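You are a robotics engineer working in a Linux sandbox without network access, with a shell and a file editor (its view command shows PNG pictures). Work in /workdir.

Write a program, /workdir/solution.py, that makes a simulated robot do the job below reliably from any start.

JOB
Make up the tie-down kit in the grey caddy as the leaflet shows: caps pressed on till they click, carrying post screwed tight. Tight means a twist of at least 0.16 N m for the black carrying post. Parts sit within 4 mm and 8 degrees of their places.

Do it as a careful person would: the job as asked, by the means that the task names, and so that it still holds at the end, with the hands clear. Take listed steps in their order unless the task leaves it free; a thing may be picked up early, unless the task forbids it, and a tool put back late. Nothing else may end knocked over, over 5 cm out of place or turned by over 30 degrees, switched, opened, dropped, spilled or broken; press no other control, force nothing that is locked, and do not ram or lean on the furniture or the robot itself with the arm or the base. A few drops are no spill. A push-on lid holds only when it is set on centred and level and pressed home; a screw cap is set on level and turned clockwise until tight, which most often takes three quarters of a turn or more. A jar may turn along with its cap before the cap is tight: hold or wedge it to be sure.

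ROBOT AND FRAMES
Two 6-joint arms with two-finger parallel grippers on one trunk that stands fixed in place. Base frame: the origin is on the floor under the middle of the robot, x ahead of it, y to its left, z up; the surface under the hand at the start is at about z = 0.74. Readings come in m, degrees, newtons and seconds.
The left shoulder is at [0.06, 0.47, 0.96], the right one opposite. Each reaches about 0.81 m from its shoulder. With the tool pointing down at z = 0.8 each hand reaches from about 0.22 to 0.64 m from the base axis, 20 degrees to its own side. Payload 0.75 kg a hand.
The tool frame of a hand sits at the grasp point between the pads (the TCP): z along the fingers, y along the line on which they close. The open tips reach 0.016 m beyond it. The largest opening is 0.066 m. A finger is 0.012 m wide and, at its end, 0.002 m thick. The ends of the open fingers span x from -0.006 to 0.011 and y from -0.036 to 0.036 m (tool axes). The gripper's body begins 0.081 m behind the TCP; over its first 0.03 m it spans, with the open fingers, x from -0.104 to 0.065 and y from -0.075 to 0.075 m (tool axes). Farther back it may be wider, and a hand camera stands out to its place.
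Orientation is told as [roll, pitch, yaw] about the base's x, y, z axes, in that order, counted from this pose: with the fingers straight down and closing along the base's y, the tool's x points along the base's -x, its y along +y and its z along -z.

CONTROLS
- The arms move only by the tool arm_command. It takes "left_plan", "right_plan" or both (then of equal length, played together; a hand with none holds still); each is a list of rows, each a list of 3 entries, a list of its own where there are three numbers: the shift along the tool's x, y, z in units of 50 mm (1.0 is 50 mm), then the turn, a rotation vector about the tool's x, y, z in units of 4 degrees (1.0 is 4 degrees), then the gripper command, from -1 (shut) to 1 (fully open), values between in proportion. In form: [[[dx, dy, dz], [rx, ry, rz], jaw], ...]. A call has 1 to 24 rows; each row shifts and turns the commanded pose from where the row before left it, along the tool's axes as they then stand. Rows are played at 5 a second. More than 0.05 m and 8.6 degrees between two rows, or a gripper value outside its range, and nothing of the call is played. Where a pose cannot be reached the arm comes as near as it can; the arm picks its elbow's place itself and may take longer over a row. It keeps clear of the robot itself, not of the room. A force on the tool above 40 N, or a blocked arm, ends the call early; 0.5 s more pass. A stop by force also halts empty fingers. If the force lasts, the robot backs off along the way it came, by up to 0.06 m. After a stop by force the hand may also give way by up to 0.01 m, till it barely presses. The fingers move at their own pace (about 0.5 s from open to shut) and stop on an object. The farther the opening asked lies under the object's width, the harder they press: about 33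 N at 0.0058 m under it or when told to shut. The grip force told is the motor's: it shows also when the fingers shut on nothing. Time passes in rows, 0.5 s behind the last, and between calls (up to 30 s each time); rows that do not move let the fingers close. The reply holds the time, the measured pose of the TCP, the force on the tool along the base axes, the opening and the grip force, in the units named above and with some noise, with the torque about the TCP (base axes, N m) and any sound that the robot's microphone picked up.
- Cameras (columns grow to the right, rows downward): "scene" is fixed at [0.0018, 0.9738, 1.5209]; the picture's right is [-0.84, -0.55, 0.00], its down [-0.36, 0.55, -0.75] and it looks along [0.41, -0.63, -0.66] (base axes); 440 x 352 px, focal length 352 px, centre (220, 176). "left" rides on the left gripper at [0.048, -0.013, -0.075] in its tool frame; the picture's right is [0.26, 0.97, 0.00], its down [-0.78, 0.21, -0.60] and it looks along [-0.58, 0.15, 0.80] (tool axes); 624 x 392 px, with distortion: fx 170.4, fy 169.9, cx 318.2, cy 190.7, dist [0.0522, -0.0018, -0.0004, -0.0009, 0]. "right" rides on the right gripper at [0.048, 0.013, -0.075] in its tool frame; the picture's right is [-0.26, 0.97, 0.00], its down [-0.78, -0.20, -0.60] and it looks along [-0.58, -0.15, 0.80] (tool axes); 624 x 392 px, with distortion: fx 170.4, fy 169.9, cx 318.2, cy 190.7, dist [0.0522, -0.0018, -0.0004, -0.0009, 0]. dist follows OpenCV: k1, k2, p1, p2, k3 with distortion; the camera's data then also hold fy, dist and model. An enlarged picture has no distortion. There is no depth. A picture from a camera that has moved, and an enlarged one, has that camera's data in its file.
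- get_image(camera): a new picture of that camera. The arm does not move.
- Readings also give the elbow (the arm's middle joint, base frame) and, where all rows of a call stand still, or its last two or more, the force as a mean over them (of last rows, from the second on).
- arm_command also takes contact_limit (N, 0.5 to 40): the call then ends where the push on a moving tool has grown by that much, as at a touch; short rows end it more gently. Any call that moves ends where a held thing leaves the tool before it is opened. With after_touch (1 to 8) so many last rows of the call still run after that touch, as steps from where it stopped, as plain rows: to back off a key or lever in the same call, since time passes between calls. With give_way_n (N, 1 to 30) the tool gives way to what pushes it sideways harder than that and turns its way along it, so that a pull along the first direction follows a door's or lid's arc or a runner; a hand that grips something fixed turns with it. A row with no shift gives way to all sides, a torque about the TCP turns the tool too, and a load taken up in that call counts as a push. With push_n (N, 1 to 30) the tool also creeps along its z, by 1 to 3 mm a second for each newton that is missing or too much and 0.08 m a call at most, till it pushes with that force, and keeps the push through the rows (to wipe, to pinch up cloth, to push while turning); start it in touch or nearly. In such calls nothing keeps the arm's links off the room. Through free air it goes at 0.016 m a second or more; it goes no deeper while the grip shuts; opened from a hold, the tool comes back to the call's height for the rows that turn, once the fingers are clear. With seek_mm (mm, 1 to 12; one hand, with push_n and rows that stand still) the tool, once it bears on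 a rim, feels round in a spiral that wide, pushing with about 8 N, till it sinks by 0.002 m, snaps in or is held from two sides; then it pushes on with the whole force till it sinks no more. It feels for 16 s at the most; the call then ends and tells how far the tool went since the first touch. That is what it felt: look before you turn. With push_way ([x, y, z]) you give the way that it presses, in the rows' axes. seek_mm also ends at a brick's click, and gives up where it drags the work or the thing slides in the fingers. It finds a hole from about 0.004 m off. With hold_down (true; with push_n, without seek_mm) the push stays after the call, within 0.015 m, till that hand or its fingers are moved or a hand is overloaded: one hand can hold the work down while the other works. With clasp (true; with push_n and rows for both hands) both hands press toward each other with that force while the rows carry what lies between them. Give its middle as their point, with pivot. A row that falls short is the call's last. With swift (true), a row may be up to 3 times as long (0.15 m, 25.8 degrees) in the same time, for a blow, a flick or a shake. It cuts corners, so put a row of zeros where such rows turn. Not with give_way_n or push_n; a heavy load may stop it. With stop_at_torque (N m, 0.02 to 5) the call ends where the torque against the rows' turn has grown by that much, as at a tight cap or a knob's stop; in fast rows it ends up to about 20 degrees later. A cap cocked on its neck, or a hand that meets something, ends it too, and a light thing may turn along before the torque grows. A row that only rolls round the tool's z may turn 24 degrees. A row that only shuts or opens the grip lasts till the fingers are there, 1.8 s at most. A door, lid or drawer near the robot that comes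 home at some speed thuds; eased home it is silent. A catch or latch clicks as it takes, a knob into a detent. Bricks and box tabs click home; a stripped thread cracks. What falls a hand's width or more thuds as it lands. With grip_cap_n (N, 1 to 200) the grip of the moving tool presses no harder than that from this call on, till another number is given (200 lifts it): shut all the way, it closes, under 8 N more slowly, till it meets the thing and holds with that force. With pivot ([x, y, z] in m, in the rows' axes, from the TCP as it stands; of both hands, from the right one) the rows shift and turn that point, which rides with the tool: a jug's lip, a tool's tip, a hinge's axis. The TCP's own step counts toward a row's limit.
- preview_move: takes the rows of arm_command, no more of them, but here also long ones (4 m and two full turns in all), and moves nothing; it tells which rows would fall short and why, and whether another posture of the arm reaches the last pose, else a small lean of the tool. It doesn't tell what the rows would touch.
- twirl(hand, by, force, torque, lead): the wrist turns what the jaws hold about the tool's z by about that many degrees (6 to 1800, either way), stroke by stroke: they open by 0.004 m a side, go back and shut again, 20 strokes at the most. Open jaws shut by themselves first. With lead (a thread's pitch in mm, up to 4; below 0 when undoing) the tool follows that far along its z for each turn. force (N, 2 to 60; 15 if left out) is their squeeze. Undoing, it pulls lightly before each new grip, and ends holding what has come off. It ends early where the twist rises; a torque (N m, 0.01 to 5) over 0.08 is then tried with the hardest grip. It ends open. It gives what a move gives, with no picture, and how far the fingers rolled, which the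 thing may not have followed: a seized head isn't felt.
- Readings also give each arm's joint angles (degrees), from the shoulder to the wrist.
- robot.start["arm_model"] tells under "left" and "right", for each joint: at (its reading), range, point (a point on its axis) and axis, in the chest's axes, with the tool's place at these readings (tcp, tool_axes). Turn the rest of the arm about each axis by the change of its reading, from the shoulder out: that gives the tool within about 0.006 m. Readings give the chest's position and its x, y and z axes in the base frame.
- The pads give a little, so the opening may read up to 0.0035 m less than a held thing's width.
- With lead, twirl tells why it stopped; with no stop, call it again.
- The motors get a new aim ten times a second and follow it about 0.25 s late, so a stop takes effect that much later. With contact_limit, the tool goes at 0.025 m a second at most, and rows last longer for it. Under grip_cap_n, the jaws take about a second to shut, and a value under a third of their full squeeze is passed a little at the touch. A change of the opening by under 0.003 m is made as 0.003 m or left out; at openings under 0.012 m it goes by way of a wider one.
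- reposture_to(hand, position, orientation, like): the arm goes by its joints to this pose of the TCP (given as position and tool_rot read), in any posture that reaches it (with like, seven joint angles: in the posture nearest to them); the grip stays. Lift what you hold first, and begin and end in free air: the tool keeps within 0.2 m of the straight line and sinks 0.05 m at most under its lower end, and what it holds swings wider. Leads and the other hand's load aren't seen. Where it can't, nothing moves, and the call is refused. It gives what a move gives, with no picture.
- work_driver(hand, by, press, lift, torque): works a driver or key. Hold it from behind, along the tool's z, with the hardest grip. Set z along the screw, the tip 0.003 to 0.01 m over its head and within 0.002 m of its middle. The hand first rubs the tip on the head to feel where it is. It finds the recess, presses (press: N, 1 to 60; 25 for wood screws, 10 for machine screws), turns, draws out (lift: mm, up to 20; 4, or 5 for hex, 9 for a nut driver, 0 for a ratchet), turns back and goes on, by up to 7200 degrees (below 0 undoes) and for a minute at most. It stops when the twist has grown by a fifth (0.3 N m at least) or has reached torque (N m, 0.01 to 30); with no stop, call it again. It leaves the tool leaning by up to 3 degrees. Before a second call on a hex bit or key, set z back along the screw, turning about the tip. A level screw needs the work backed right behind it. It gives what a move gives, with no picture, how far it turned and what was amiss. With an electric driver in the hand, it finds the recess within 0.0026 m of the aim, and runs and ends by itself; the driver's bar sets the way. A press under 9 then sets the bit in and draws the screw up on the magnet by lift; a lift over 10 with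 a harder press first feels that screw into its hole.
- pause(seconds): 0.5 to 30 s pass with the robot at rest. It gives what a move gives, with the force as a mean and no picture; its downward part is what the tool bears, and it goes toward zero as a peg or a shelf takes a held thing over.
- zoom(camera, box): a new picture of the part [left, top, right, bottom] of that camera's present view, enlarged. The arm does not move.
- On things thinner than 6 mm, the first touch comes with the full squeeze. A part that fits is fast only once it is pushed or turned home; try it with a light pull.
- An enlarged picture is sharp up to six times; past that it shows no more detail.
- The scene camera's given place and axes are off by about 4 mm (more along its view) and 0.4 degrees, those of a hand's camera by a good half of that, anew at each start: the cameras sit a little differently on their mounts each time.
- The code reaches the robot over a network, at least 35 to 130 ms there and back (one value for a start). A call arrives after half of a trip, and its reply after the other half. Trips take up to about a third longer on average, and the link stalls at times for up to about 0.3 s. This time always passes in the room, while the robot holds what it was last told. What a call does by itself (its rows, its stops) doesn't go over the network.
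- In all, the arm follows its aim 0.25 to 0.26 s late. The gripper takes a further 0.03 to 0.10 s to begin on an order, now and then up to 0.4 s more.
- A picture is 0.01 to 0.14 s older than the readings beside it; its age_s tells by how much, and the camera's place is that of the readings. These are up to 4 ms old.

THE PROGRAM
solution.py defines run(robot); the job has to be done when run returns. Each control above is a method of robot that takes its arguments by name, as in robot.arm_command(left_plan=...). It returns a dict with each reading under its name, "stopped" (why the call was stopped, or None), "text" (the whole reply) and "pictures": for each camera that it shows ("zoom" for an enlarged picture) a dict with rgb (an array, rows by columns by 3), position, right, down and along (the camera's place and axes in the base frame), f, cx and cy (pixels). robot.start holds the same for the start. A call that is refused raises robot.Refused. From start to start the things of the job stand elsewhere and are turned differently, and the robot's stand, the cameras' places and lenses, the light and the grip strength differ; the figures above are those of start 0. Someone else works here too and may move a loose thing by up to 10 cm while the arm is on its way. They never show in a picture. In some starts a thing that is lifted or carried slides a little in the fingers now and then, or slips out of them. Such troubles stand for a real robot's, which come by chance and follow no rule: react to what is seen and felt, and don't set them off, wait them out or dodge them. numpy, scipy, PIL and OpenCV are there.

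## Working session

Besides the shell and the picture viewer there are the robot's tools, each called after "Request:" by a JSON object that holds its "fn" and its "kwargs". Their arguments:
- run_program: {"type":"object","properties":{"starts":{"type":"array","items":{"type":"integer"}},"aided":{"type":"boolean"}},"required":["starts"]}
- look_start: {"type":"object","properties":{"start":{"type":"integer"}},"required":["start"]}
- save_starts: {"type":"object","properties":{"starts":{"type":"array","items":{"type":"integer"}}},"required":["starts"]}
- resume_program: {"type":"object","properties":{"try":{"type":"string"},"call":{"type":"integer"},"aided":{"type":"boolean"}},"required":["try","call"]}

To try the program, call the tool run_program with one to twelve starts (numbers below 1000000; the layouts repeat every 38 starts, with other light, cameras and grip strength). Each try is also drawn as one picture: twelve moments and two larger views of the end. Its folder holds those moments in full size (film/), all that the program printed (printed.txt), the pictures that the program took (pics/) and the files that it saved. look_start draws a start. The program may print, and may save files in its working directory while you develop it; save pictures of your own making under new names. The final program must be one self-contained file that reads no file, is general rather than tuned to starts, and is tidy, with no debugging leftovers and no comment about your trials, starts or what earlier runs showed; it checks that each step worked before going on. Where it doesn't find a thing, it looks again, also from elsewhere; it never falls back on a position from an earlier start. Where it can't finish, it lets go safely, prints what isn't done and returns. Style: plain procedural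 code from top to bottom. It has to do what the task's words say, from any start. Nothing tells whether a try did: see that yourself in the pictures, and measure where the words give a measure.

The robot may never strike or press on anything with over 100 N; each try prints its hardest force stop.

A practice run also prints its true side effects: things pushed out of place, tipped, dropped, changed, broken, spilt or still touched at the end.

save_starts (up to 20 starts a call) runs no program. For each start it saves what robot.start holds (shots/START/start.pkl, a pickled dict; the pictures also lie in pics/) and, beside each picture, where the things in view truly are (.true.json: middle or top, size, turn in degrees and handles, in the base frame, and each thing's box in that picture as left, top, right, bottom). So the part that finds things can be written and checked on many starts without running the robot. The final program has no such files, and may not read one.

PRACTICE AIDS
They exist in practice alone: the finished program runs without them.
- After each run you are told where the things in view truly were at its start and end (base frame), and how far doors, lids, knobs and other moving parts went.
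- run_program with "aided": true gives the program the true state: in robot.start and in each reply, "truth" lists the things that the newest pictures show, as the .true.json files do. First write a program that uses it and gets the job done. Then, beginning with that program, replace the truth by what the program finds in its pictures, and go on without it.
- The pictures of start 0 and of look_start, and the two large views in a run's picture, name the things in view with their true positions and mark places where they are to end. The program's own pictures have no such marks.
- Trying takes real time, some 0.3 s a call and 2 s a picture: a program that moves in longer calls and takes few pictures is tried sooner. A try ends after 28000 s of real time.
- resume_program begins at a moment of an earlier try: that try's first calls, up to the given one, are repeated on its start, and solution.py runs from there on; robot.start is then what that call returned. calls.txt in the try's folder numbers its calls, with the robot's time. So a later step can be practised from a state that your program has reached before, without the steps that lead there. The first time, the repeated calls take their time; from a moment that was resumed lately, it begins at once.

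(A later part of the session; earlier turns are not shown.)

```bash
cd /workdir && cat src/40_arm.py src/50_see.py
```

```text
# ---------------------------------------------------------------- the arms

UPPER_ARM, FOREARM, HAND = np.hypot(0.3, 0.05955), 0.3, 0.1997
CRANK = np.arctan2(0.05955, 0.3)
LIMITS = np.array([[-150, 150], [-60, 68], [26, 168], [-80, 80], [10, 123], [-172, 172]]) * DEG
LAG_GAIN = np.array([0.1, 0.3, 0.1, 0.1, 0.25, 0.1])

cell = {}
arms = {hand: {} for hand in HANDS}


class Trouble(Exception):
    """A step has failed; it may be tried again."""


def shoulder(hand):
    return np.array([0.06, 0.47 * SIDE[hand], 0.96])


def forward(hand, q):
    """The tool's pose, as the motors read it, for joint angles."""
    q = np.moveaxis(q, -1, 0)
    return (shift(*shoulder(hand)) @ spin(2, q[0]) @ spin(1, q[1] + CRANK) @ shift(0, 0, UPPER_ARM)
            @ spin(1, q[2] - CRANK) @ shift(0, 0, FOREARM) @ spin(2, q[3]) @ spin(1, q[4]) @ spin(2, q[5])
            @ shift(0, 0, HAND))


def backward(hand, T):
    """The joint angles for one or many poses; out of reach, the elbow comes out straight."""
    x, y, z = np.moveaxis(T[..., :3, 3] - HAND * T[..., :3, 2] - shoulder(hand), -1, 0)
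    waist, far, slope = np.arctan2(y, x), np.sqrt(x * x + y * y + z * z), np.arctan2(np.hypot(x, y), z)
    upper = slope - np.arccos(np.clip((UPPER_ARM ** 2 + far ** 2 - FOREARM ** 2) / (2 * UPPER_ARM * far), -1, 1))
    fore = slope + np.arccos(np.clip((FOREARM ** 2 + far ** 2 - UPPER_ARM ** 2) / (2 * FOREARM * far), -1, 1))
    M = spin(1, -fore) @ spin(2, -waist) @ T
    return np.stack([waist, upper - CRANK, fore - upper + CRANK, np.arctan2(M[..., 1, 2], M[..., 0, 2]),
                     np.arccos(np.clip(M[..., 2, 2], -1, 1)), np.arctan2(M[..., 2, 1], -M[..., 2, 0])], -1)


def true_tool(hand, q, errors=None):
    """Where the tool truly is. An arm's errors are a shift of its base, six joint offsets and a tool offset."""
    e = arms[hand]["errors"] if errors is None else errors
    return shift(*e[:3]) @ forward(hand, q + e[3:9]) @ nudge(e[9:])


def joints_for(hand, T):
    e = arms[hand]["errors"]
    return backward(hand, shift(*-e[:3]) @ T @ inv(nudge(e[9:]))) - e[3:9]


def tool(hand):
    return true_tool(hand, arms[hand]["q"])


def leeway(q):
    """The angle by which the joints keep within their limits."""
    return np.minimum(q - LIMITS[:, 0], LIMITS[:, 1] - q).min(-1)


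def within_limits(q):
    return np.clip(q, LIMITS[:, 0] - 1 * DEG, LIMITS[:, 1] + 1 * DEG)


def take_readings(reply):
    cell["heard"] += reply.get("heard", "")
    for hand in HANDS:
        if hand + "_position" in reply:
            T = shift(*reply[hand + "_position"])
            T[:3, :3] = Rotation.from_euler("xyz", reply[hand + "_tool_rot"], degrees=True).as_matrix()
            arms[hand].update(q=backward(hand, T @ DOWN), gap=reply[hand + "_finger_gap"], twist=reply[hand + "_ft_torque"][2])
    return reply


def resync(hand):
    """Commands the pose that the arm has, so that the command is known again."""
    q = arms[hand]["q"]
    T = forward(hand, q)
    like = np.insert(q * [-SIDE[hand], 1, 1, -SIDE[hand], 1, -SIDE[hand]], 2, 0) / DEG
    angles = Rotation.from_matrix((T @ DOWN)[:3, :3]).as_euler("xyz", degrees=True)
    arms[hand]["aim"] = q
    with suppress(cell["robot"].Refused):
        take_readings(cell["robot"].reposture_to(hand=hand, position=list(T[:3, 3]), orientation=list(angles), like=list(like)))


def lag(hand, q):
    """Reading minus command for joints that come to rest after a move backward (row 0) and forward (row 1)."""
    reach = norm(apply(forward(hand, q), np.array([0, 0, -0.1]))[:2] - shoulder(hand)[:2])
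    usual = [[0.15, 0.3 + 4.9 * reach, 0.75, 0.1, 0.25, 0.2], [-0.15, 1.55 * reach - 0.45, -0.1, -0.05, -0.2, -0.2]]
    return np.array(usual) * DEG + arms[hand]["lag"]


def follow(hand, path, gap=None, **options):
    """Leads the joints through a list of angles, with each command ahead by what friction and weight take off it.

    Returns whether the end was reached; only a stop that the options ask for may end it sooner without Trouble.
    """
    arm = arms[hand]
    arm["asked"] = arm["asked"] if gap is None else gap
    jaw = float(np.clip(2 * arm["asked"] / OPEN - 1, -1, 1))
    start = reached = arm["q"]
    rows, ways = [], np.zeros(6, int)
    for q in within_limits(np.array(path)):
        moving = np.abs(q - reached) > 0.06 * DEG
        ways = np.where(moving, q > reached, ways)
        reached = np.where(moving, q, reached)
        aim = np.where(reached != start, q - lag(hand, q)[ways, range(6)], arm["aim"])
        whole = offset(forward(hand, arm["aim"]), forward(hand, aim))
        pieces = int(max(norm(whole[:3]) / 0.048, norm(whole[3:]) / (8.3 * DEG))) + 1
        poses = forward(hand, np.linspace(arm["aim"], aim, pieces + 1))
        for step in map(offset, poses, poses[1:]):
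            rows.append([list(step[:3] / 0.05), list(step[3:] / (4 * DEG)), jaw])
        arm["aim"] = aim
    for first in range(0, len(rows), 24):
        stopped = take_readings(cell["robot"].arm_command(**{hand + "_plan": rows[first:first + 24]}, **options))["stopped"]
        if stopped:
            resync(hand)
            if options and "left the tool" not in stopped:
                return False
            raise Trouble(f"the {hand} arm was {stopped}")
    surprise = arm["q"] - arm["aim"] - lag(hand, arm["q"])[ways, range(6)]
    if not options:
        arm["lag"][ways, range(6)] += LAG_GAIN * np.clip(surprise, -0.5 * DEG, 0.5 * DEG) * (reached != start)
    return True


def eased(length):
    """Fractions of a way that takes this many rows at full speed, with a soft start and a soft end."""
    n = int(length * 1.3) + 2
    speed = np.minimum(1, np.minimum(np.arange(n) + 1, (n - np.arange(n) - 0.6) * 0.7) / 2)
    return np.cumsum(speed) / speed.sum()


def line(hand, A, B, step=0.03):
    """Joint angles along the straight way between two poses of the tool."""
    d = offset(A, B)
    fractions = eased(max(norm(d[:3]) / step, norm(d[3:]) / (7 * DEG)))
    return list(joints_for(hand, np.array([A @ nudge(d * t) for t in fractions])))


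def sweep(hand, a, b):
    """Joint angles along the even way between two postures."""
    far = norm(forward(hand, a)[:3, 3] - forward(hand, b)[:3, 3])
    return [a + (b - a) * t for t in eased(max(far / 0.035, np.abs(b - a).max() / (7.5 * DEG)))]


def move(hand, goal, gap=None, step=0.03, **options):
    return follow(hand, line(hand, tool(hand), goal, step), gap, **options)


def align(hand, goal, within):
    """Moves to a pose a little lower, and puts the tool right again while the readings show it too far aside."""
    move(hand, goal, step=0.008)
    for _ in range(2):
        if apart(tool(hand), goal) > within:
            move(hand, raised(goal, min(0, tool(hand)[2, 3] - goal[2, 3]) - 0.5 * MM))


def lower(hand, goal):
    """Goes straight down to a pose, or till something bears the tool."""
    for _ in range(8):
        before = tool(hand)[2, 3] - goal[2, 3]
        move(hand, raised(goal, max(0, before - 0.02)), step=0.005, contact_limit=12)
        after = tool(hand)[2, 3] - goal[2, 3]
        if after < 1.5 * MM or after > before - 2 * MM:
            break


def roll(hand, angle, pace):
    """Turns only the last joint, to this angle and by so much a row."""
    q = arms[hand]["q"]
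    follow(hand, [np.r_[q[:5], a] for a in np.linspace(q[5], angle, int(abs(angle - q[5]) / pace) + 2)[1:]])


def press(hand, force, rows, pace=0.0, **options):
    """Pushes with the shut hand while it rolls clockwise by so much a row. Returns whether nothing stopped it."""
    plan = [[[0, 0, 0], [0, 0, pace / (4 * DEG)], -1]] * rows
    return not take_readings(cell["robot"].arm_command(**{hand + "_plan": plan}, push_n=force, **options))["stopped"]


def stay(hand, rows=1, gap=None):
    """Lets the arm come to rest, or the fingers move."""
    follow(hand, [arms[hand]["q"]] * rows, gap)

# ---------------------------------------------------------------- pictures, the caddy and the arms' errors

GRID = 0.004
ORIGIN = np.array([0.0, -0.8])
PLACES = np.stack(np.meshgrid(np.arange(250), np.arange(500), indexing="ij"), -1) * GRID + ORIGIN
ERROR_SPREAD = np.r_[np.array([2, 2, 3]) * MM, np.array([0.5, 1, 1, 2, 2, 4]) * DEG, spread(1.5, 0.8)]
SLOTS = {"left": np.r_[0:15, 30:33], "right": np.r_[15:33]}

loose = []
seated = []


def given_pose(pic):
    T = shift(*pic["position"])
    T[:3, :3] = Rotation.from_matrix(np.stack([pic["right"], pic["down"], pic["along"]], 1)).as_matrix()
    return T


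def look(hand, point=None, zoom=1.0):
    """A picture without distortion from a hand's camera, enlarged round a point of the room."""
    arm = arms[hand]
    half = np.array(arm["lens"]["rgb"].shape[1::-1]) / 2
    middle = half
    if point is not None:
        X = apply(inv(tool(hand) @ arm["mount"]), np.asarray(point))
        middle = pixels(arm["lens"], X * [1, 1, 1 / (1 + 0.05 * (X[0] ** 2 + X[1] ** 2) / X[2] ** 2)])
    middle = np.clip(middle, half / zoom, 2 * half - half / zoom)
    box = [int(round(v)) for v in np.r_[middle - half / zoom, middle + half / zoom]]
    pic = dict(cell["robot"].zoom(camera=hand, box=box)["pictures"]["zoom"], hand=hand, gap=arm["gap"], load=arm["load"])
    pic["q"] = arm["q"] = backward(hand, given_pose(pic) @ inv(arm["given mount"]))
    pic["smooth"] = cv2.GaussianBlur(pic["rgb"].astype(np.float32), (0, 0), 0.7)
    return pic


def camera(pic):
    return true_tool(pic["hand"], pic["q"]) @ arms[pic["hand"]]["mount"]


def hidden(pic, things=(), with_load=True):
    """What the hand's fingers and their load hide, and these things, each given as (kind, pose in the room)."""
    hand, view = inv(arms[pic["hand"]]["mount"]), inv(camera(pic))
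    mask = paint(pic, blank(pic), finger_solids(pic["gap"]), hand)
    if with_load and pic["load"]:
        paint(pic, mask, SOLIDS[pic["load"]["kind"]], hand @ pic["load"]["held"])
    for kind, pose in things:
        paint(pic, mask, SOLIDS[kind], view @ pose)
    return grown(mask, 2 + int(pic["f"] / 130))


def screened(pic, kind, T):
    """What the fingers and the things on the map of heights hide of a part at the pose T (camera frame)."""
    C, mask = camera(pic), blank(pic)
    points, u, _ = edges(pic, PATTERNS[kind], T, mask)
    X = apply(C @ T, points)[:, None]
    sight = X + (C[:3, 3] - X) * np.linspace(0.03, 0.8, 80)[:, None]
    behind = (sight[..., 2] - TABLE < height_at("heights", sight) - 2 * MM).any(1)
    mask[tuple(np.round(u[behind, ::-1]).astype(int).T)] = 1
    return grown(mask, 7) | hidden(pic, with_load=False)


def in_caddy(caddy):
    return [(kind, caddy @ seat) for kind, seat in seated]


def colours(pic):
    """Masks of the mat and of what may be each kind of part, by their colours against the mat's."""
    if "colours" not in pic:
        r, g, b = np.moveaxis(np.log((pic["smooth"] + 8) / (arms[pic["hand"]]["mat"] + 8)), -1, 0)
        red, blue = r - g, b - g
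        mat = (np.abs(red) < 0.1) & (np.abs(blue) < 0.1) & (g > -0.75)
        plain = ~mat & (np.abs(red - 0.15) < 0.25) & (np.abs(blue - 0.1) < 0.25)
        dark = plain & (g < -0.55)
        pic["colours"] = {"mat": mat, "buckle": plain, "guard": dark, "post": dark, "lever": plain & (g < -0.35), "black": plain & (g < -1.15),
                          "guard top": plain & (red > 0.13), "blue": blue > 0.42,
                          "hook": (red > 0.5) & (blue > -0.18), "cap": (red > 0.6) & (blue <= -0.18),
                          "yellow": (red > 0.15) & (red <= 0.6) & (blue < -0.4)}
    return pic["colours"]


def mat_colour(pics):
    rgb = np.vstack([pic["smooth"][::3, ::3].reshape(-1, 3) for pic in pics])
    return np.median(rgb[(rgb[:, 1] > 1.1 * rgb[:, 0]) & (rgb[:, 1] > 1.03 * rgb[:, 2]) & (rgb[:, 1] > 50)], 0)


def lifted(pic, mask, points):
    """A picture's mask at points of the room; 0 outside the view."""
    X = apply(inv(camera(pic)), points)
    u = np.clip(pixels(pic, X), -10, 2000).astype(np.float32)
    return cv2.remap(mask.astype(np.float32), u[..., 0], u[..., 1], cv2.INTER_LINEAR) * (X[..., 2] > 0.01)


def on_table(pic, u, height=0.0):
    C = camera(pic)
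    ray = rays(pic, np.asarray(u, float)) @ C[:3, :3].T
    return C[:3, 3] + ray * (TABLE + height - C[2, 3]) / np.minimum(ray[..., 2:], -0.01)


def mat_votes(pics):
    """For each place of the table's plane: how many pictures show it, and how many show bare mat there."""
    points = np.dstack([PLACES, np.full(PLACES.shape[:2], TABLE)])
    shown, bare = np.zeros((2,) + PLACES.shape[:2], np.float32)
    for pic in pics:
        clear = hidden(pic) == 0
        shown += lifted(pic, clear, points)
        bare += lifted(pic, clear & colours(pic)["mat"], points)
    return shown, bare


def calibrate_fingers(pics):
    """Moves the camera's place on its hand to where the open fingertips show in these pictures."""
    arm = arms[pics[0]["hand"]]
    given, fits = inv(arm["given mount"]), []
    shifts = grid(1.2 * MM, *[(np.eye(3)[axis], -mm * MM, mm * MM) for axis, mm in enumerate((8, 8, 16))])
    for pic in pics:
        T = scan(pic, "finger", [given], shifts, blank(pic), 3.0)[0]
        cover = grown(paint(pic, blank(pic), finger_solids(OPEN)[2:], T), int(pic["f"] / 12))
        fits.append(fit(pic, "finger", T, cover, spread(4, 0.05), (12, 8, 5, 3, 2)))
    best = max(found for _, found, _ in fits)
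    arm["mount"][:3, 3] = np.median([inv(T)[:3, 3] for T, found, _ in fits if found >= 0.85 * best], 0)


def caddy_pose():
    x, y, yaw = cell["state"][30:]
    return flat(x, y, TABLE, yaw)


def over_caddy(place, margin=0.0):
    return (np.abs(apply(inv(caddy_pose()), place)[..., :2]) < np.array([0.16, 0.1]) + margin).all(-1)


def doubt_caddy(mm, degrees):
    cell["covariance"][30:, 30:] += np.diag([mm * MM, mm * MM, degrees * DEG]) ** 2


def expected_caddy(pic, x):
    """The caddy in the camera's frame for a guess of this arm's errors and of the caddy's place, and its slopes."""
    def pose(v):
        return inv(true_tool(pic["hand"], pic["q"], v[:15]) @ arms[pic["hand"]]["mount"]) @ flat(v[15], v[16], TABLE, v[17])
    T = pose(x)
    return T, np.array([offset(T, pose(x + step)) for step in np.eye(18) * 1e-5]).T / 1e-5


def learn(pic, T, info):
    """A Kalman step on the arms' errors and the caddy's place. A sighting that doesn't agree is turned down."""
    slots, start, P = SLOTS[pic["hand"]], cell["state"], cell["covariance"]
    noise = adjoint(inv(T)) * spread(0.6, 0.2)
    noise = noise @ noise.T + 2 * inv(info + np.diag(spread(50, 10) ** -2))
    x = start
    for _ in range(3):
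        expected, H = expected_caddy(pic, x[slots])
        miss = offset(expected, T) + H @ (x - start)[slots]
        S = H @ P[np.ix_(slots, slots)] @ H.T + noise
        gain = P[:, slots] @ H.T @ inv(S)
        x = start + gain @ miss
    if miss @ inv(S) @ miss > 40:
        return False
    cell["state"][:], cell["covariance"] = x, P - gain @ S @ gain.T
    return True


def sight_caddy(pic, pose, rough, things=()):
    """Fits the caddy near a pose of the room; returns it in the camera's frame, the share found and the information."""
< truncated lines 346-373 >
...= (-np.inf,)
    for yaw in cell["state"][32] + np.arange(-88, 92, 4) * DEG:
        spots = np.abs((np.indices((111, 111)).transpose(1, 2, 0) - 55) * GRID @ spin(2, yaw)[:2, :2])
        beyond = (spots - [0.162, 0.102]).max(2)
        inside, rim = (beyond < 0) & (beyond > -0.04), (beyond > 0.006) & (beyond < 0.03)
        scores = cv2.filter2D(filled, -1, (inside / inside.sum() - rim / rim.sum()).astype(np.float32),
                              borderType=cv2.BORDER_CONSTANT)
        best = max(best, (scores.max(), *PLACES.reshape(-1, 2)[scores.argmax()], yaw))
    _, x, y, yaw = best
    pose = flat(x, y, TABLE, yaw)
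    views = sorted(pics, key=lambda pic: -share_in_view(pic, pose))[:4]
    sightings = [(pic, *sight_caddy(pic, pose, True)) for pic in views if share_in_view(pic, pose) > 0.35]
    if not seated and sum(right_way_round(pic, T) for pic, T, _, _ in sightings) < 0:
        yaw += np.pi
        sightings = [(pic, *sight_caddy(pic, flat(x, y, TABLE, yaw), True)) for pic, _, _, _ in sightings]
    good = [sighting for sighting in sightings if sighting[2] > 0.45]
    if good:
        cell["state"][30:] = x, y, yaw
        doubt_caddy(40, 10)
    return any([learn(pic, T, info) for pic, T, _, info in good])


# ---------------------------------------------------------------- loose parts

def centre(kind, pose):
    return apply(pose, MIDDLES[kind])


def grounded(kind, pose):
    """A pose shifted so that the part's middle is over the origin and its lowest point at z = 0."""
    return shift(*-centre(kind, pose)[:2], -apply(pose, POINTS[kind])[:, 2].min()) @ pose


@cache
def lying(kind):
    """The poses in which a part may stand ready on a floor."""
    return [grounded(kind, spin(2, yaw * DEG) @ rest) for rest in RESTS[kind]
            for yaw in range(0, 180 if kind == "buckle" else 360, 360 if kind in ROUND + ("post",) and rest[2, 2] > 0.9 else 10)]


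@cache
def tumbled(kind):
    """Poses turned every way, about 15 degrees apart; guards and coils are the same upside down."""
    return [grounded(kind, spin(2, yaw * DEG) @ spin(0, lean * DEG) @ spin(2, 2 * np.pi * way / ways))
            for lean in range(0, 91 if kind in ("guard", "blue", "yellow") else 181, 15) for yaw in range(0, 360, 15)
            for ways in [1 if kind in ROUND + ("post",) else round(23 * np.sin(lean * DEG)) + 1] for way in range(ways)]


def lean_of(kind, poses):
    """The angle by which a part is tipped from the way it should lie."""
    lean = np.arccos(np.clip(poses[..., 2, 2], -1, 1))
    if kind == "post":
        return np.minimum(lean, np.abs(lean - np.pi / 2))
    return np.minimum(lean, np.pi - lean) if kind in ("guard", "blue", "yellow") else lean


def set_aside_known(pic, stray=None):
    """Marks what the fingers and the caddy hide as no evidence. The kind of a stray may lie in the caddy or on its like."""
    things = in_caddy(caddy_pose())
    if stray:
        things = [(kind, pose) for kind, pose in things if alike(kind, stray)]
    pic.update(clear=hidden(pic, things + [("caddy", caddy_pose())] * (not stray)) == 0, shared=0.4 * bool(stray))


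def alike(kind, other):
    return kind == other or kind in PLAIN and other in PLAIN


def match(pic, place, kind, poses, reach=20):
    """Lays a part's outline, for each of these poses on the table under a place, best on the colours near that place.

    Returns the scores, and for each pose the line of sight on which the place would then lie.
    """
    C = camera(pic)
    ahead = (place - C[:3, 3]) / norm(place - C[:3, 3])
    V = C @ nudge(np.r_[0, 0, 0, Rotation.align_vectors([C[:3, :3].T @ ahead], [[0, 0, 1]])[0].as_rotvec()])
    narrow = {"f": norm(place - C[:3, 3]) / (1.5 * MM), "cx": 45, "cy": 45}
    points = apply(V, rays(narrow, np.indices((90 + 2 * reach,) * 2)[::-1].transpose(1, 2, 0) - reach))
    kind = "lever" if kind == "buckle" and over_caddy(place, 0.02) else kind
    own = lifted(pic, colours(pic)[kind] * np.maximum(pic["clear"], pic["shared"]), points)
    beside = lifted(pic, colours(pic)[kind] & pic["clear"], points)
    if kind in PLAIN and not over_caddy(place, 0.02):
        beside = lifted(pic, ~colours(pic)["mat"] & pic["clear"], points)
    if kind == "buckle":
        own = own - 0.4 * lifted(pic, colours(pic)["black"] & pic["clear"], points)
    scores, sights = [], []
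    for pose in poses:
        body = paint(narrow, np.zeros((90, 90), np.uint8), SOLIDS[kind], inv(V) @ shift(*place[:2], TABLE) @ pose)
        rim = grown(body, 4) - grown(body, 1)
        fits = (cv2.matchTemplate(own, body / np.float32(body.sum() + 1e-6), cv2.TM_CCORR)
                - cv2.matchTemplate(beside, rim / np.float32(rim.sum() + 1e-6), cv2.TM_CCORR))
        scores.append(fits.max())
        sights.append(np.unravel_index(fits.argmax(), fits.shape)[::-1])
    return np.array(scores), rays(narrow, np.array(sights) - reach + 44.5) @ V[:3, :3].T


def recognise(pic, place, kinds, poses=None, reach=20):
    """The best score, kind and pose for what lies near a place of the table."""
    lens, found = camera(pic)[:3, 3], []
    for kind in kinds:
        scores, sights = match(pic, place, kind, poses or lying(kind), reach)
        best = scores.argmax()
        x, y, _ = lens + sights[best] * (place[2] - lens[2]) / sights[best, 2]
        found.append((scores[best], kind, shift(x, y, TABLE) @ (poses or lying(kind))[best]))
    return max(found, key=lambda result: result[0])


def recheck(pic, part, reach):
    """Matches a part again as it lies; returns the score and the pose."""
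    place = centre(part["kind"], part["pose"])
    return recognise(pic, place, [part["kind"]], [shift(*-place[:2], -TABLE) @ part["pose"]], reach)[::2]


def grain(pic, place):
    """The size of a pixel at a place."""
    sight = place - camera(pic)[:3, 3]
    depth = max(sight @ camera(pic)[:3, 2], 0.01)
    return depth / pic["f"] * np.sqrt(depth / norm(sight))


def patches(pic, kind, known):
    """The places on the table of patches in a kind's colour that the known parts don't explain."""
    rest = colours(pic)[kind] & pic["clear"] & (hidden(pic, [(part["kind"], part["pose"]) for part in known]) == 0)
    rest = cv2.morphologyEx(rest.astype(np.uint8), cv2.MORPH_OPEN, np.ones((2, 2), np.uint8))
    found = [(stats[4], on_table(pic, middle, 0.012)) for stats, middle in zip(*cv2.connectedComponentsWithStats(rest)[2:])]
    return [place for area, place in found[1:]
            if 2e-4 < area * grain(pic, place) ** 2 < 8e-3 and grain(pic, place) < 0.003 and map_value("table", place)]


def gap_between(part, other):
    return norm(centre(part["kind"], part["pose"]) - centre(other["kind"], other["pose"]))


def parts_in(pic):
    """The loose parts that a picture seems to show on the table."""
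    found = []
    for kinds in (["hook"], ["blue"], ["yellow"], ["cap"], PLAIN, PLAIN):
        for place in patches(pic, kinds[0], found):
            score, kind, pose = recognise(pic, place, kinds)
            part = {"kind": kind, "pose": pose, "score": score, "stray": False}
            if score > 0.5 and all(gap_between(part, other) > 0.02 for other in found):
                found.append(part)
    return found


def support(part, pics):
    """How well the pictures that show a part's place agree with it, the nearer ones first."""
    place, weights, scores = centre(part["kind"], part["pose"]), [0.02], [part["score"]]
    for pic in pics:
        shown = lifted(pic, pic["clear"], apply(part["pose"], POINTS[part["kind"]])[None]).mean()
        if shown > 0.85 and grain(pic, place) < 0.003:
            weights.append((0.3 / norm(place - camera(pic)[:3, 3])) ** 4)
            scores.append(recheck(pic, part, 7)[0])
    doubts = sum(kind == part["kind"] and norm(place - there) < 0.03 for kind, there in cell["misses"])
    return np.average(scores, weights=weights) * 0.8 ** doubts


def overlap(part, other):
    """Whether two parts of much the same colour can't both be where they seem to be."""
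    if not alike(part["kind"], other["kind"]):
        return False
    hulls = [cv2.convexHull(apply(p["pose"], POINTS[p["kind"]])[:, :2].astype(np.float32) / MM) for p in (part, other)]
    shared = cv2.intersectConvexConvex(*hulls)[0] / min(map(cv2.contourArea, hulls))
    return shared > 0.3 or gap_between(part, other) < 0.04


def missing(kind):
    """How many parts of a kind are neither in the caddy, nor in a hand, nor known to lie somewhere."""
    known = [part["kind"] for part in loose] + [arms[hand]["load"]["kind"] for hand in HANDS if arms[hand]["load"]]
    return sum(wanted == kind for wanted, _ in SEATS[len(seated):]) - known.count(kind)


def forget(part):
    loose[:] = [other for other in loose if other is not part]


def note_parts(pics):
    """Renews the list of loose parts with what these pictures show; it holds no more of a kind than the kit needs."""
    for pic in pics:
        set_aside_known(pic)
    candidates = [part for pic in pics for part in parts_in(pic)] + loose
    for part in candidates:
        part["score"] = support(part, pics)
    loose.clear()
    for part in sorted(candidates, key=lambda part: -part["score"]):
        if part["score"] > 0.35 and missing(part["kind"]) > 0 and not any(overlap(part, other) for other in loose):
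            loose.append(part)


def tumbled_at(pics, place, kind, before):
    """The score and the pose of a part that lies any way up near a place; before is its pose when last seen."""
    poses = np.array(tumbled(kind))
    prior = 0.015 * poses[:, :3, 2] @ before[:3, 2] - 3 * placed(poses, MIDDLES[kind][None])[:, 0, 2]
    prior -= prior.max()
    likely = np.argsort(-match(pics[0], place, kind, poses)[0] - prior)[:250]
    scores, sights = map(np.array, zip(*[match(pic, place, kind, poses[likely]) for pic in pics]))
    best = (scores.mean(0) + prior[likely]).argmax()
    across = [np.eye(3) - np.outer(sight, sight) / (sight @ sight) for sight in sights[:, best]]
    lenses = [camera(pic)[:3, 3] for pic in pics]
    meet = np.linalg.solve(sum(across) + 0.001 * np.eye(3), sum(map(np.dot, across, lenses)) + 0.001 * place)
    floor = FLOOR * MM * over_caddy(meet, -0.005)
    height = meet[2] - place[2] if meet[2] - place[2] > floor + 6 * MM else floor
    scatter = max(norm(A @ (meet - lens)) for A, lens in zip(across, lenses))
    return scores[:, best].mean() - 10 * scatter, shift(*meet[:2], TABLE + height) @ poses[likely[best]]


def find_stray(pics, kind, before):
    """Searches for a part that may have fallen, also in the caddy, and adds it to the loose parts."""
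    found, tried = [], []
    for pic in pics:
        set_aside_known(pic, kind)
    places = [place for pic in pics for place in patches(pic, "lever" if kind == "buckle" else kind, loose)]
    for place in sorted(places, key=lambda place: norm(place - before[:3, 3])):
        views = [pic for pic in pics if lifted(pic, hidden(pic) == 0, place + ring(0, 0, 0, 15)[None]).mean() > 0.8]
        if len(tried) < 5 and len(views) > 1 and all(norm(place - other) > 0.03 for other in tried):
            tried.append(place)
            score, pose = tumbled_at(sorted(views, key=lambda pic: grain(pic, place))[:3], place, kind, before)
            ready = lean_of(kind, pose) < 20 * DEG and not over_caddy(centre(kind, pose), 0.012)
            part = {"kind": kind, "pose": laid_flat(kind, pose) if ready else pose, "score": score, "stray": not ready}
            if score > 0.45 and all(gap_between(part, other) > 0.02 for other in loose if alike(kind, other["kind"])):
                found.append(part)
    if found and missing(kind) > 0:
        loose.append(max(found, key=lambda part: part["score"]))


def lever_first(pic, T):
    """Whether a buckle fitted at T lies the other way round: its slot's end differs in colour from the lever."""
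    ends = []
    for y in (0, 15, -15):
        points = np.array([[(x, y + along, 12) for x in range(-8, 9, 2)] for along in range(-4, 5)]) * MM
        r, g, b = np.log(sample(pic["smooth"], pixels(pic, apply(T, points))).reshape(-1, 3).T + 8)
        ends.append(np.stack([3 * (r - g), 3 * (b - g), g], 1))
    lever = np.median(ends[0], 0)
    return norm(ends[1] - lever, axis=1).mean() < norm(ends[2] - lever, axis=1).mean()


def laid_flat(kind, pose):
    """The nearest pose in which the part rests on the table."""
    rest = max(RESTS[kind], key=lambda rest: rest[2, :3] @ pose[2, :3])
    turn = (pose @ inv(rest))[:2, :2]
    level = flat(0, 0, TABLE, np.arctan2(turn[1, 0] - turn[0, 1], turn[0, 0] + turn[1, 1])) @ rest
    return shift(*(centre(kind, pose) - centre(kind, level))[:2], 0) @ level


def inspect(hand, part):
    """A loose part's pose as this hand finds it in a close picture; None if it isn't where it was."""
    pic = look(hand, centre(part["kind"], part["pose"]), 1.9)
    set_aside_known(pic, part["stray"] and part["kind"])
    if part["stray"]:
        score, part["pose"] = recheck(pic, part, 10)
        return part["pose"] if score > 0.35 else None
    kind = "guard top" if part["kind"] == "guard" else part["kind"]
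    place = centre(kind, part["pose"])
    score, _, pose = recognise(pic, place, [kind], lying(part["kind"]))
    if score > 0.2 and norm(centre(kind, pose) - place) > 0.02:
        place = centre(kind, pose)
        score, _, pose = recognise(pic, place, [kind], lying(part["kind"]))
    if score < 0.35 or kind in PLAIN and score < recognise(pic, place, PLAIN)[0] - 0.08:
        return None
    view, cover = inv(camera(pic)), hidden(pic)
    sigma = np.r_[5 * MM, 5 * MM, 1.5 * MM, 0.5 * DEG, 0.5 * DEG, 8 * DEG]
    fits = []
    for start in pose @ spin(2, np.array([0, 15, 30] if kind == "post" else [0]) * DEG):
        level = inv(start) @ shift(*centre(kind, start))
        fits.append(fit(pic, kind, view @ start, cover, sigma, (10, 7, 4, 2.5, 2), level))
    T, found, _ = max(fits, key=lambda result: result[1])
    if kind == "buckle" and lever_first(pic, T):
        T, found, _ = fit(pic, kind, T @ spin(2, np.pi), cover, sigma, (6, 4, 2.5, 2), level)
    part.update(pose=laid_flat(kind, camera(pic) @ T), score=max(score, found))
    return camera(pic) @ T if found > 0.25 and score + found > 0.9 else None


def map_value(name, points):
    index = np.clip(np.round((points[..., :2] - ORIGIN) / GRID).astype(int), 0, np.array(PLACES.shape[:2]) - 1)
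    return cell[name][index[..., 0], index[..., 1]]


def map_table(pics):
    """The table is the hull of the bare mat; what stands on it, or beyond it, is in the hands' way."""
    bare = cv2.morphologyEx((mat_votes(pics)[1] > 0.8).astype(np.uint8), cv2.MORPH_OPEN, np.ones((3, 3), np.uint8))
    _, labels, stats, _ = cv2.connectedComponentsWithStats(bare)
    cell["bare"] = (stats[labels, 4] > 300) & (labels > 0)
    hull = cv2.convexHull(cv2.findNonZero(cell["bare"].astype(np.uint8)))
    cell["table"] = cv2.fillConvexPoly(np.zeros_like(bare), hull, 1)
```

```bash
cd /workdir && cat src/60_plan.py src/70_do.py
```

```text
# ---------------------------------------------------------------- room for the hands, and the choice of grasps

PINCH = np.array([3, 0, 12]) * MM
TIP = np.array([[-4, 0, 16], [10, 0, 16]]) * MM
TILTS = (0, 10, 20, 28, 35, 42, 49, 56)
STEEP = TILTS[3:]
BLOCKED = 100.0


def grasps(x, y, z, toe, yaws, width, cost=0.0, tilts=TILTS, final=True):
    """Ways to pinch a point of a part, with the fingertips no lower than toe; the tool leans about the closing line.

    A grasp that isn't final only serves to bring the part to a better place on the table.
    """
    found = []
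    for yaw in yaws:
        for tilt in sorted({sign * tilt for tilt in tilts for sign in (-1, 1)}):
            G = flat(x * MM, y * MM, z * MM, yaw * DEG) @ spin(1, tilt * DEG) @ DOWN @ shift(*-PINCH)
            G = raised(G, max(0, toe * MM - apply(G, TIP)[:, 2].min()))
            found.append({"pose": G, "width": width * MM, "cost": cost, "final": final, "play": (2.5 if width < 10 else 4.5) * MM})
    return found


GRASPS = {
    "buckle": (grasps(0, 11, 7, 2.5, (90, -90), 34) + grasps(0, -5, 7, 2.5, (90, -90), 34, 1.0)
               + grasps(12, 0, 6, 2, (0, 180), 46, 2.0) + grasps(-12, 0, 6, 2, (0, 180), 46, 2.0)
               + grasps(0, 0, 7, 2.5, (65, 115, -65, -115), 38, 8.0, STEEP, False)),
    "hook": (grasps(-5, -4.2, 4, 0.7, (-28, 152), 8) + grasps(-11, -1, 4, 0.7, (-28, 152), 8, 0.1)
             + grasps(25.5, 0, 4, 0.7, (0, 180, 18, 198), 44, 1.2) + grasps(-34, 0, 4, 0.7, (15, 195, 45, 225), 28, 1.8)
             + [grasp for a in (-20, 10, 35) for grasp in grasps(25.5 + 18 * np.cos(a * DEG), 18 * np.sin(a * DEG), 4, 0.7,
                                                                 (a + 90, a - 90), 8.5, 3.0, STEEP, False)]),
    "blue": grasps(0, 0, 11, 5, (0,), 54),
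    "yellow": grasps(0, 0, 11, 5, (0,), 54),
    "cap": grasps(0, 0, 7, 2.5, (0,), 30),
    "guard": (grasps(-4, 19, 33, 26, (180,), 4) + grasps(19, -4, 33, 26, (-90,), 4)
              + grasps(-4, 19, 33, 26, (0,), 4, 1.2) + grasps(19, -4, 33, 26, (90,), 4, 1.2)
              + grasps(-4, 19, 33, 26, (155, 205, 25, -25), 6, 8.0, STEEP, False)
              + grasps(19, -4, 33, 26, (-65, -115, 65, 115), 6, 8.0, STEEP, False)),
    "post": (grasps(-3, 0, 87, 0, (0,), 39.5, 0.0, (0,))
             + grasps(0, 0, 90, 0, (0,), 39.5, 0.0, (20, 30, 38, 45, 52, 60, 75, 90, 105, 120, 135), False)),
    "caddy": [grasp for side in (-1, 1) for along in np.linspace(-1, 1, 9)
              for grasp in grasps(105 * along, 98 * side, 18, 11, (0, 180), 4, 0.0, TILTS[:5])
              + grasps(158 * side, 48 * along, 18, 11, (90, -90), 4, 0.0, TILTS[:5])],
}
TURNS = {kind: spin(2, np.arange(0, 360, 15 if kind in ROUND + ("post",) else 360) * DEG) for kind in GRASPS}


def wide_gap(width):
    return np.minimum(OPEN, width + 13 * MM)


def easy_gap(width):
    return np.maximum(width + 5 * MM, 14 * MM)


def hand_outline():
    """Points on the underside of a shut hand, in the tool frame, and which way each moves as the fingers open."""
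    fingers = [(x, side * y, 16 - back, side)
               for back in (0, 4, 8, 13, 19, 26, 34, 43, 58, 84) for side in (-1, 1)
               for x in np.linspace(max(-22, -4 - 0.31 * back), min(27, 10 + 0.25 * back), 4)
               for y in (min(0.09 * back, 5), min(27, 2 + 0.43 * back))]
    body = [(x, y, z, 0) for x0, x1, half, z in ((-22, 22, 75, -81), (35, 65, 28, -74), (-104, -40, 36, -100), (-104, -104, 36, -150))
            for x in np.linspace(x0, x1, 5) for y in np.linspace(-half, half, half // 6)]
    points = np.unique(np.array(fingers + body), axis=0)
    return points[:, :3] * MM, points[:, 3:] * [0, 0.5, 0]


HAND_POINTS, OPENING = hand_outline()


def draw_heights(skip=None):
    """Maps, to the millimetre, how high the known things stand, and how deep each place lies in unknown ground."""
    caddy = caddy_pose()
    pieces = [(apply(pose, solid), 1) for kind, pose in [("caddy", caddy)] + in_caddy(caddy) for solid in SOLIDS[kind]]
    pieces += [(apply(part["pose"], POINTS[part["kind"]]), 7) for part in loose if part is not skip]
    heights = np.zeros((1000, 2000), np.float32)
    for points, margin in sorted(pieces, key=lambda piece: piece[0][:, 2].max()):
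        hull = cv2.convexHull(np.round((points[:, :2] - ORIGIN) / MM)[:, ::-1].astype(np.int32))
        cv2.fillConvexPoly(heights, hull, points[:, 2].max() - TABLE)
        cv2.polylines(heights, [hull], True, points[:, 2].max() - TABLE, margin)
    heights[:180] = 0.115
    cell["heights"] = heights
    cell["near"] = cv2.dilate(heights, cv2.getStructuringElement(cv2.MORPH_ELLIPSE, (9, 9)))
    cell["unknown"] = cv2.distanceTransform((~cell["bare"]).astype(np.uint8), cv2.DIST_L2, 3) * GRID
    unseen = np.kron(cell["unknown"] > 0.01, np.ones((4, 4), np.float32))
    cell["around"] = cv2.dilate(np.maximum(heights, 0.05 * unseen), np.ones((37, 37), np.uint8))


def height_at(name, points):
    index = np.clip(np.round((points[..., :2] - ORIGIN) / MM).astype(int), 0, [999, 1999])
    return cell[name][index[..., 0], index[..., 1]]


def overhang(X):
    """A cost for reaching over ground that was never seen bare; the robot's own side of the table is known."""
    depth = map_value("unknown", X) * (X[..., 0] > 0.24)
    slack = np.clip((X[..., 2] - TABLE - 0.07) * 0.3, 0, None) + 0.005
    return (np.clip(depth - slack, 0, None).max(-1) / 0.02) ** 1.5


def costs(hand, poses, gap):
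    """How awkward it is to have the tool in each of these poses, with the fingers so far apart."""
    ok = (np.abs(poses[..., 2, 1]) < 0.12) & (poses[..., 2, 2] < -0.25)
    q = joints_for(hand, poses[ok])
    room = np.minimum(leeway(q), leeway(joints_for(hand, raised(poses[ok], 0.04))))
    ok[ok] = room > 0
    q, room = q[room > 0], room[room > 0]
    X = placed(poses[ok], HAND_POINTS + OPENING * np.broadcast_to(gap, ok.shape)[ok][:, None, None])
    body = HAND_POINTS[:, 2] < -0.05
    over = X[..., 2] - TABLE - body * 0.006
    result = np.full(ok.shape, BLOCKED)
    result[ok] = (BLOCKED * (over < height_at("heights", X) - 0.0005).any(-1)
                  + np.minimum((over < height_at("near", X) - 0.003).sum(-1) * 0.2, 1.5)
                  + 0.5 * (over < height_at("around", X) + 0.005)[:, body].any(-1)
                  + overhang(X) + (np.arccos(np.clip(-poses[ok][:, 2, 2], -1, 1)) / (35 * DEG)) ** 2
                  + np.clip(1 - room / (20 * DEG), 0, 1) ** 2 * 1.5 + 0.05 * q[:, 5] ** 2)
    return result


def grasp_costs(kind, poses, gap):
    """The costs by pose of the part, hand, grasp and turn of a round part."""
    held, width, cost = (np.array([[grasp[key]] for grasp in GRASPS[kind]]) for key in ("pose", "width", "cost"))
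    tools = np.array(poses)[:, None, None] @ TURNS[kind] @ held
    return np.stack([costs(hand, tools, gap(width)) + cost / 2 for hand in HANDS], 1)


def free_spots():
    """Bare places of the table, well spread, where a part may be set down in between."""
    taken = ~cell["bare"] | (cell["near"][::4, ::4] > 0)
    room = cv2.distanceTransform((~taken).astype(np.uint8), cv2.DIST_L2, 5) * GRID
    worth = np.minimum(room, 0.085) * (room > 0.052) * (PLACES[..., 0] < 0.62) - 0.03 * np.abs(PLACES[..., 1])
    spots = []
    while len(spots) < 16 and worth.max() > 0:
        spots.append(PLACES.reshape(-1, 2)[worth.argmax()])
        worth[norm(PLACES - spots[-1], axis=2) < 0.05 + 0.25 * abs(spots[-1][1])] = 0
    return spots


def best_stop(kind, holds, near):
    """Lays a part on the bare table as upright as may be. Each way to hold it is a cost, a hand and a grasp.

    Returns the best way with its whole cost, and the part's pose on the table.
    """
    tilts = np.arange(-72, 73, 3) * DEG
    tools = spin(1, tilts) @ DOWN
    lowest, ways = placed(tools, HAND_POINTS)[..., 2].min(1), []
    for cost, hand, grasp in holds:
        poses = tools @ inv(grasp["pose"])
        lean = lean_of(kind, poses) / DEG
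        guess = cost + np.where(lean < TIPPING[kind], lean / 8, 14 + lean / 10)
        for n in np.flatnonzero(placed(poses, POINTS[kind])[..., 2].min(1) < lowest + 2 * MM):
            ways.append((guess[n] + (tilts[n] / (35 * DEG)) ** 2, guess[n], hand, grasp, poses[n]))
    turns = np.array([flat(x, y, TABLE, yaw) for x, y in free_spots() for yaw in np.arange(0, 360, 30) * DEG])
    best = (BLOCKED, HANDS[0], None, None)
    for _, cost, hand, grasp, pose in sorted(ways, key=lambda way: way[0])[:60 * bool(len(turns))]:
        stops = turns @ grounded(kind, pose)
        total = cost + costs(hand, raised(stops @ grasp["pose"], 2 * MM), easy_gap(grasp["width"]))
        total += 3 * norm(stops[:, :2, 3] - near[:2], axis=1)
        if total.min() < best[0]:
            best = (total.min(), hand, grasp, stops[total.argmin()])
    return best


def plan_rescue(part):
    """As plan, for a part that lies tipped or in the caddy: it is pinched across any of its lines that is about level."""
    kind, pose = part["kind"], part["pose"]
    lines = [(apply(turn @ grasp["pose"], PINCH), (turn @ grasp["pose"])[:3, 1], grasp["width"], grasp["cost"])
             for grasp in GRASPS[kind] for turn in TURNS[kind][:12] if grasp["pose"][2, 2] < -0.999]
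    if kind != "post":
        lines += [(point * [1, 1, 0] + MIDDLES[kind] * [0, 0, 1], np.eye(3)[2], 2 * MIDDLES[kind][2], 2.0) for point, *_ in lines[:1]]
    floor, found = FLOOR * over_caddy(centre(kind, pose), -0.005), []
    for point, way, width, cost in lines:
        x, y, z = apply(raised(pose, -TABLE), point) / MM
        way = pose[:3, :3] @ way
        yaw = np.arctan2(way[1], way[0]) / DEG
        if abs(way[2]) < 0.55:
            found += grasps(x, y, z - 1, floor + 0.7, (yaw - 90, yaw + 90), width / MM + 3 + 10 * abs(way[2]), cost + 6 * abs(way[2]))
    tools = raised(np.array([grasp["pose"] for grasp in found]).reshape(-1, 4, 4), TABLE)
    holds = [(cost + grasp["cost"], hand, dict(grasp, pose=inv(pose) @ T, play=0.03)) for hand in HANDS
             for cost, grasp, T in zip(costs(hand, tools, wide_gap(np.array([grasp["width"] for grasp in found]))), found, tools)
             if cost < BLOCKED]
    return best_stop(kind, holds, pose[:3, 3])


def plan(part, seat):
    """The next leg of a part's way to its seat: the cost of the whole way, the hand, the tool's pose on the part
    and the part's pose on the table at the end of this leg (None where it goes straight to its seat)."""
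    kind = part["kind"]
    draw_heights(skip=part)
    if part["stray"]:
        return plan_rescue(part)
    take = grasp_costs(kind, [part["pose"]], wide_gap)[0]
    finish = grasp_costs(kind, [caddy_pose() @ seat], easy_gap)[0].min(-1)
    finish[:, [not grasp["final"] for grasp in GRASPS[kind]]] = BLOCKED
    onward, stop = finish, None
    if (take.min(-1) + finish).min() > 3:
        yaws = np.arange(0, 360, 360 if kind in ROUND else 20) * DEG
        stops = [flat(x, y, TABLE, yaw) @ rest for x, y in free_spots() for rest in RESTS[kind]
                 for yaw in (yaws[:1] if kind == "post" and rest[2, 2] > 0.9 else yaws)]
        if stops:
            there = grasp_costs(kind, stops, wide_gap).min(-1)
            via = np.full_like(finish, BLOCKED)
            for _ in range(2):
                ways = there + (there + np.minimum(finish, via)).min((1, 2), keepdims=True) + 2.5
                via = ways.min(0)
            if (take.min(-1) + via).min() < (take.min(-1) + finish).min():
                onward, stop = via, ways.argmin(0)
    total = take + onward[..., None]
    h, g, t = np.unravel_index(total.argmin(), total.shape)
    grasp = dict(GRASPS[kind][g], pose=TURNS[kind][t] @ GRASPS[kind][g]["pose"])
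    return total.min(), HANDS[h], grasp, None if stop is None else stops[stop[h, g]]

# ---------------------------------------------------------------- getting about and looking round

VIEWS = {"left": ((-20, 0.3, -15, 0), (10, 0.3, -15, 0), (10, 0.3, -15, 45), (10, 0.3, 0, 30), (0, 0.4, 10, 0),
                  (0, 0.55, 20, 0), (-15, 0.55, 20, 0), (-60, 0.55, 20, -90), (-45, 0.4, 10, 0)),
         "right": ((-20, 0.3, -15, 0), (-30, 0.3, -15, -45), (-45, 0.3, -15, -45), (-60, 0.5, 15, 45),
                   (-50, 0.55, 20, 0), (-40, 0.5, 15, 45), (-35, 0.5, 15, 0))}


def posture(hand, outward, radius, tilt, turn=0, z=1.0):
    """A pose of the tool in its arm's plane; the angles are in degrees."""
    x, y, _ = shoulder(hand)
    return (flat(x, y, z, outward * SIDE[hand] * DEG) @ shift(radius, 0, 0)
            @ spin(1, -tilt * DEG) @ DOWN @ spin(2, turn * DEG))


def swing(hand, goal, gap=None):
    """Goes by the joints to a pose high above the table, from another one."""
    arms[hand]["parked"] = False
    follow(hand, sweep(hand, arms[hand]["q"], joints_for(hand, goal)), gap)


def routes(hand, start, goal):
    """Ways between two poses of the tool: by the joints, or turning about one axis either way round; also bent aside."""
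    t = np.linspace(0, 1, 41)[:, None]
    a, b = (within_limits(joints_for(hand, T)) for T in (start, goal))
    ways = [true_tool(hand, a + (b - a) * t)]
    turn = Rotation.from_matrix(goal[:3, :3] @ start[:3, :3].T).as_rotvec()
    for whole in (turn, turn * (1 - 2 * np.pi / (norm(turn) + 1e-9))):
        ways.append(start + (goal - start) * t[..., None])
        ways[-1][:, :3, :3] = Rotation.from_rotvec(whole * t).as_matrix() @ start[:3, :3]
    for aside in np.vstack([np.zeros(3), ring(0, 0, 0, 70, 8), ring(0, 0, 0, 140, 8)]):
        for way in ways:
            poses = way.copy()
            poses[:, :3, 3] += aside * np.sin(np.pi * t)
            yield poses


def travel(hand, goal, gap=None):
    """Takes the hand to a pose, over all that stands in the way. A load is carried slowly, level and low."""
    arm, start = arms[hand], tool(hand)
    load, points = arm["load"], HAND_POINTS + OPENING * max(arm["gap"], gap or 0)
    if load:
        points = np.vstack([points, apply(load["held"], POINTS[load["kind"]][::len(POINTS[load["kind"]]) // 40 + 1])])
    margin, step, slope = (0.014, 0.022, 1.0) if load else (0.03, 0.035, 0.6)
    best = (np.inf,)
    for poses in routes(hand, start, goal):
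        X = placed(poses, points)
        lift = (TABLE + height_at("around", X) + margin - X[..., 2]).max(1)
        needed = poses[:, 2, 3] + (lift if load else np.maximum(lift, 0))
        needed[[0, -1]] = np.maximum(needed, poses[:, 2, 3])[[0, -1]]
        way = np.cumsum(np.r_[0, norm(np.diff(X[..., :2], axis=0), axis=2).mean(1)])
        poses[:, 2, 3] = (needed - slope * np.clip(np.abs(way - way[:, None]) - 0.01, 0, None)).max(1)
        wanted = joints_for(hand, poses)
        q = within_limits(wanted)
        X = placed(true_tool(hand, q), points)
        rows = np.maximum(norm(np.diff(poses[:, :3, 3], axis=0), axis=1) / step, np.abs(np.diff(q, axis=0)).max(1) / (7.5 * DEG))
        risk = 1 + 8 * overhang(X)
        if load:
            carried = poses @ load["held"]
            risk += ((X[..., 2].min(1) - TABLE) / 0.03 + 1.5 * over_caddy(carried[:, :3, 3], 0.02)
                     + lean_of(load["kind"], carried) / (20 * DEG))
        cost = (rows @ risk[1:] + 500 * (X[..., 2] - TABLE < height_at("around", X) + margin / 2).any(1).sum()
                + 300 * np.abs(q - wanted).max() + 1000 * (rows.max() > 4))
        if cost < best[0]:
            best = cost, poses, q, np.cumsum(np.r_[0, rows + 1e-6])
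    _, poses, q, run = best
    across = list(np.stack([np.interp(eased(run[-1]) * run[-1], run, angles) for angles in q.T], 1))
    up, down = (line(hand, A, B, step) if norm(A - B) > 2 * MM else [] for A, B in ((start, poses[0]), (poses[-1], goal)))
    arm["parked"] = False
    follow(hand, up + across + down, gap)


def park(hand):
    if not arms[hand]["parked"]:
        (travel if "heights" in cell else swing)(hand, posture(hand, -5, 0.25, 0, 0, 1.03))
        arms[hand]["parked"] = True


def clear_way_for(hand):
    park(HANDS[1 - HANDS.index(hand)])


def look_round(hand):
    """Wide pictures from high above this hand's half of the table."""
    clear_way_for(hand)
    pics = []
    for view in VIEWS[hand]:
        (travel if "heights" in cell else swing)(hand, posture(hand, *view), OPEN)
        stay(hand)
        pics.append(look(hand))
        if "mat" not in arms[hand]:
            arms[hand]["tips"].append(look(hand, tool(hand)[:3, 3], 2.2))
    if "mat" not in arms[hand]:
        arms[hand]["mat"] = mat_colour(pics)
        calibrate_fingers(arms[hand]["tips"])
    return pics


def learn_from(pic):
    """Learns from a picture that should show the caddy; returns whether it shows that the caddy isn't there."""
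    if share_in_view(pic, caddy_pose()) < 0.3:
        return False
    T, found, info = sight_caddy(pic, caddy_pose(), True)
    return not (found > 0.45 and learn(pic, T, info))


def calibrate(hand):
    """Looks at the caddy from postures like those of the work, to learn how far off this arm's readings are."""
    clear_way_for(hand)
    for aside, short, tilt, turn, z in ((0, 0.1, 0, 0, 0.9), (8, 0.04, 10, 70, 0.88), (-8, 0.04, 10, -70, 0.88),
                                        (0, 0.12, 30, 0, 0.88), (0, 0.16, 15, 0, 0.87)):
        middle = caddy_pose()[:3, 3]
        x, y = middle[:2] - shoulder(hand)[:2]
        outward = (np.arctan2(y, x) / DEG - aside) * SIDE[hand]
        radius = min(np.hypot(x, y) - short, 0.55 + 0.0033 * tilt)
        goal = posture(hand, outward, radius, tilt, turn, z)
        if costs(hand, goal[None], OPEN)[0] < 5:
            travel(hand, goal)
            stay(hand)
            if learn_from(look(hand, middle, 1.3)) and learn_from(look(hand)):
                find_caddy(hand)


def survey():
    """Finds the caddy, the loose parts and the bare table."""
    pics = look_round("right") + look_round("left")
    if not locate_caddy(pics):
        raise Trouble("the caddy wasn't found")
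    for pic in pics:
        learn_from(pic)
    for hand in HANDS:
        if not arms[hand].get("calibrated"):
            map_table(pics)
            draw_heights()
            calibrate(hand)
            arms[hand]["calibrated"] = True
    map_table(pics)
    loose.clear()
    note_parts(pics)
    for kind, pose in [("caddy", caddy_pose())] + [(part["kind"], part["pose"]) for part in loose]:
        clear_ground(kind, pose)
    return pics


def clear_ground(kind, pose):
    """Ground that a known thing covers or hides isn't unknown."""
    hull = cv2.convexHull(np.round((apply(pose, POINTS[kind])[:, :2] - ORIGIN) / GRID)[:, ::-1].astype(np.int32))
    cell["bare"] |= (grown(cv2.fillConvexPoly(np.zeros_like(cell["table"]), hull, 1), 5) & cell["table"]) > 0


def look_near(hand, place, count=3):
    """Wide pictures from above a place of the table: the clearest view first, and then from well apart."""
    clear_way_for(hand)
    arm = arms[hand]
    x, y = place[:2] - shoulder(hand)[:2]
    far = np.hypot(x, y)
    views = np.array([posture(hand, (np.arctan2(y, x) + aside / far) / DEG * SIDE[hand], np.clip(far - short, 0.22, 0.56),
                              np.clip((far - 0.45) * 100, 0, 25), turn, 0.92)
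                      for short in (0.12, 0.04, -0.03, -0.09) for aside in (-0.07, 0, 0.07) for turn in (-45, 0, 45)])
    worth = -np.minimum(costs(hand, views, OPEN), 20) - 3 * norm(views[:, :2, 3] - place[:2], axis=1)
    round_about = place + np.vstack([ring(0, 0, 0, r) for r in (10, 30, 60, 100)])[None]
    for n, q in enumerate(joints_for(hand, views)):
        view = dict(arm["lens"], hand=hand, q=q, gap=arm["gap"] if arm["load"] else OPEN, load=arm["load"])
        worth[n] += 8 * lifted(view, hidden(view) == 0, round_about).mean()
    pics = []
    for _ in range(count):
        view = views[worth.argmax()]
        travel(hand, view, None if arm["load"] else OPEN)
        stay(hand)
        pics.append(look(hand))
        worth -= 30 * np.clip(0.12 - norm(views[:, :2, 3] - view[:2, 3], axis=1), 0, None)
    return pics


def find_caddy(hand):
    """Finds the caddy again after it has been moved."""
    before = caddy_pose()
    if not locate_caddy(look_near(hand, before[:3, 3])):
        raise Trouble("the caddy wasn't found")
    clear_ground("caddy", caddy_pose())
    draw_heights()
```

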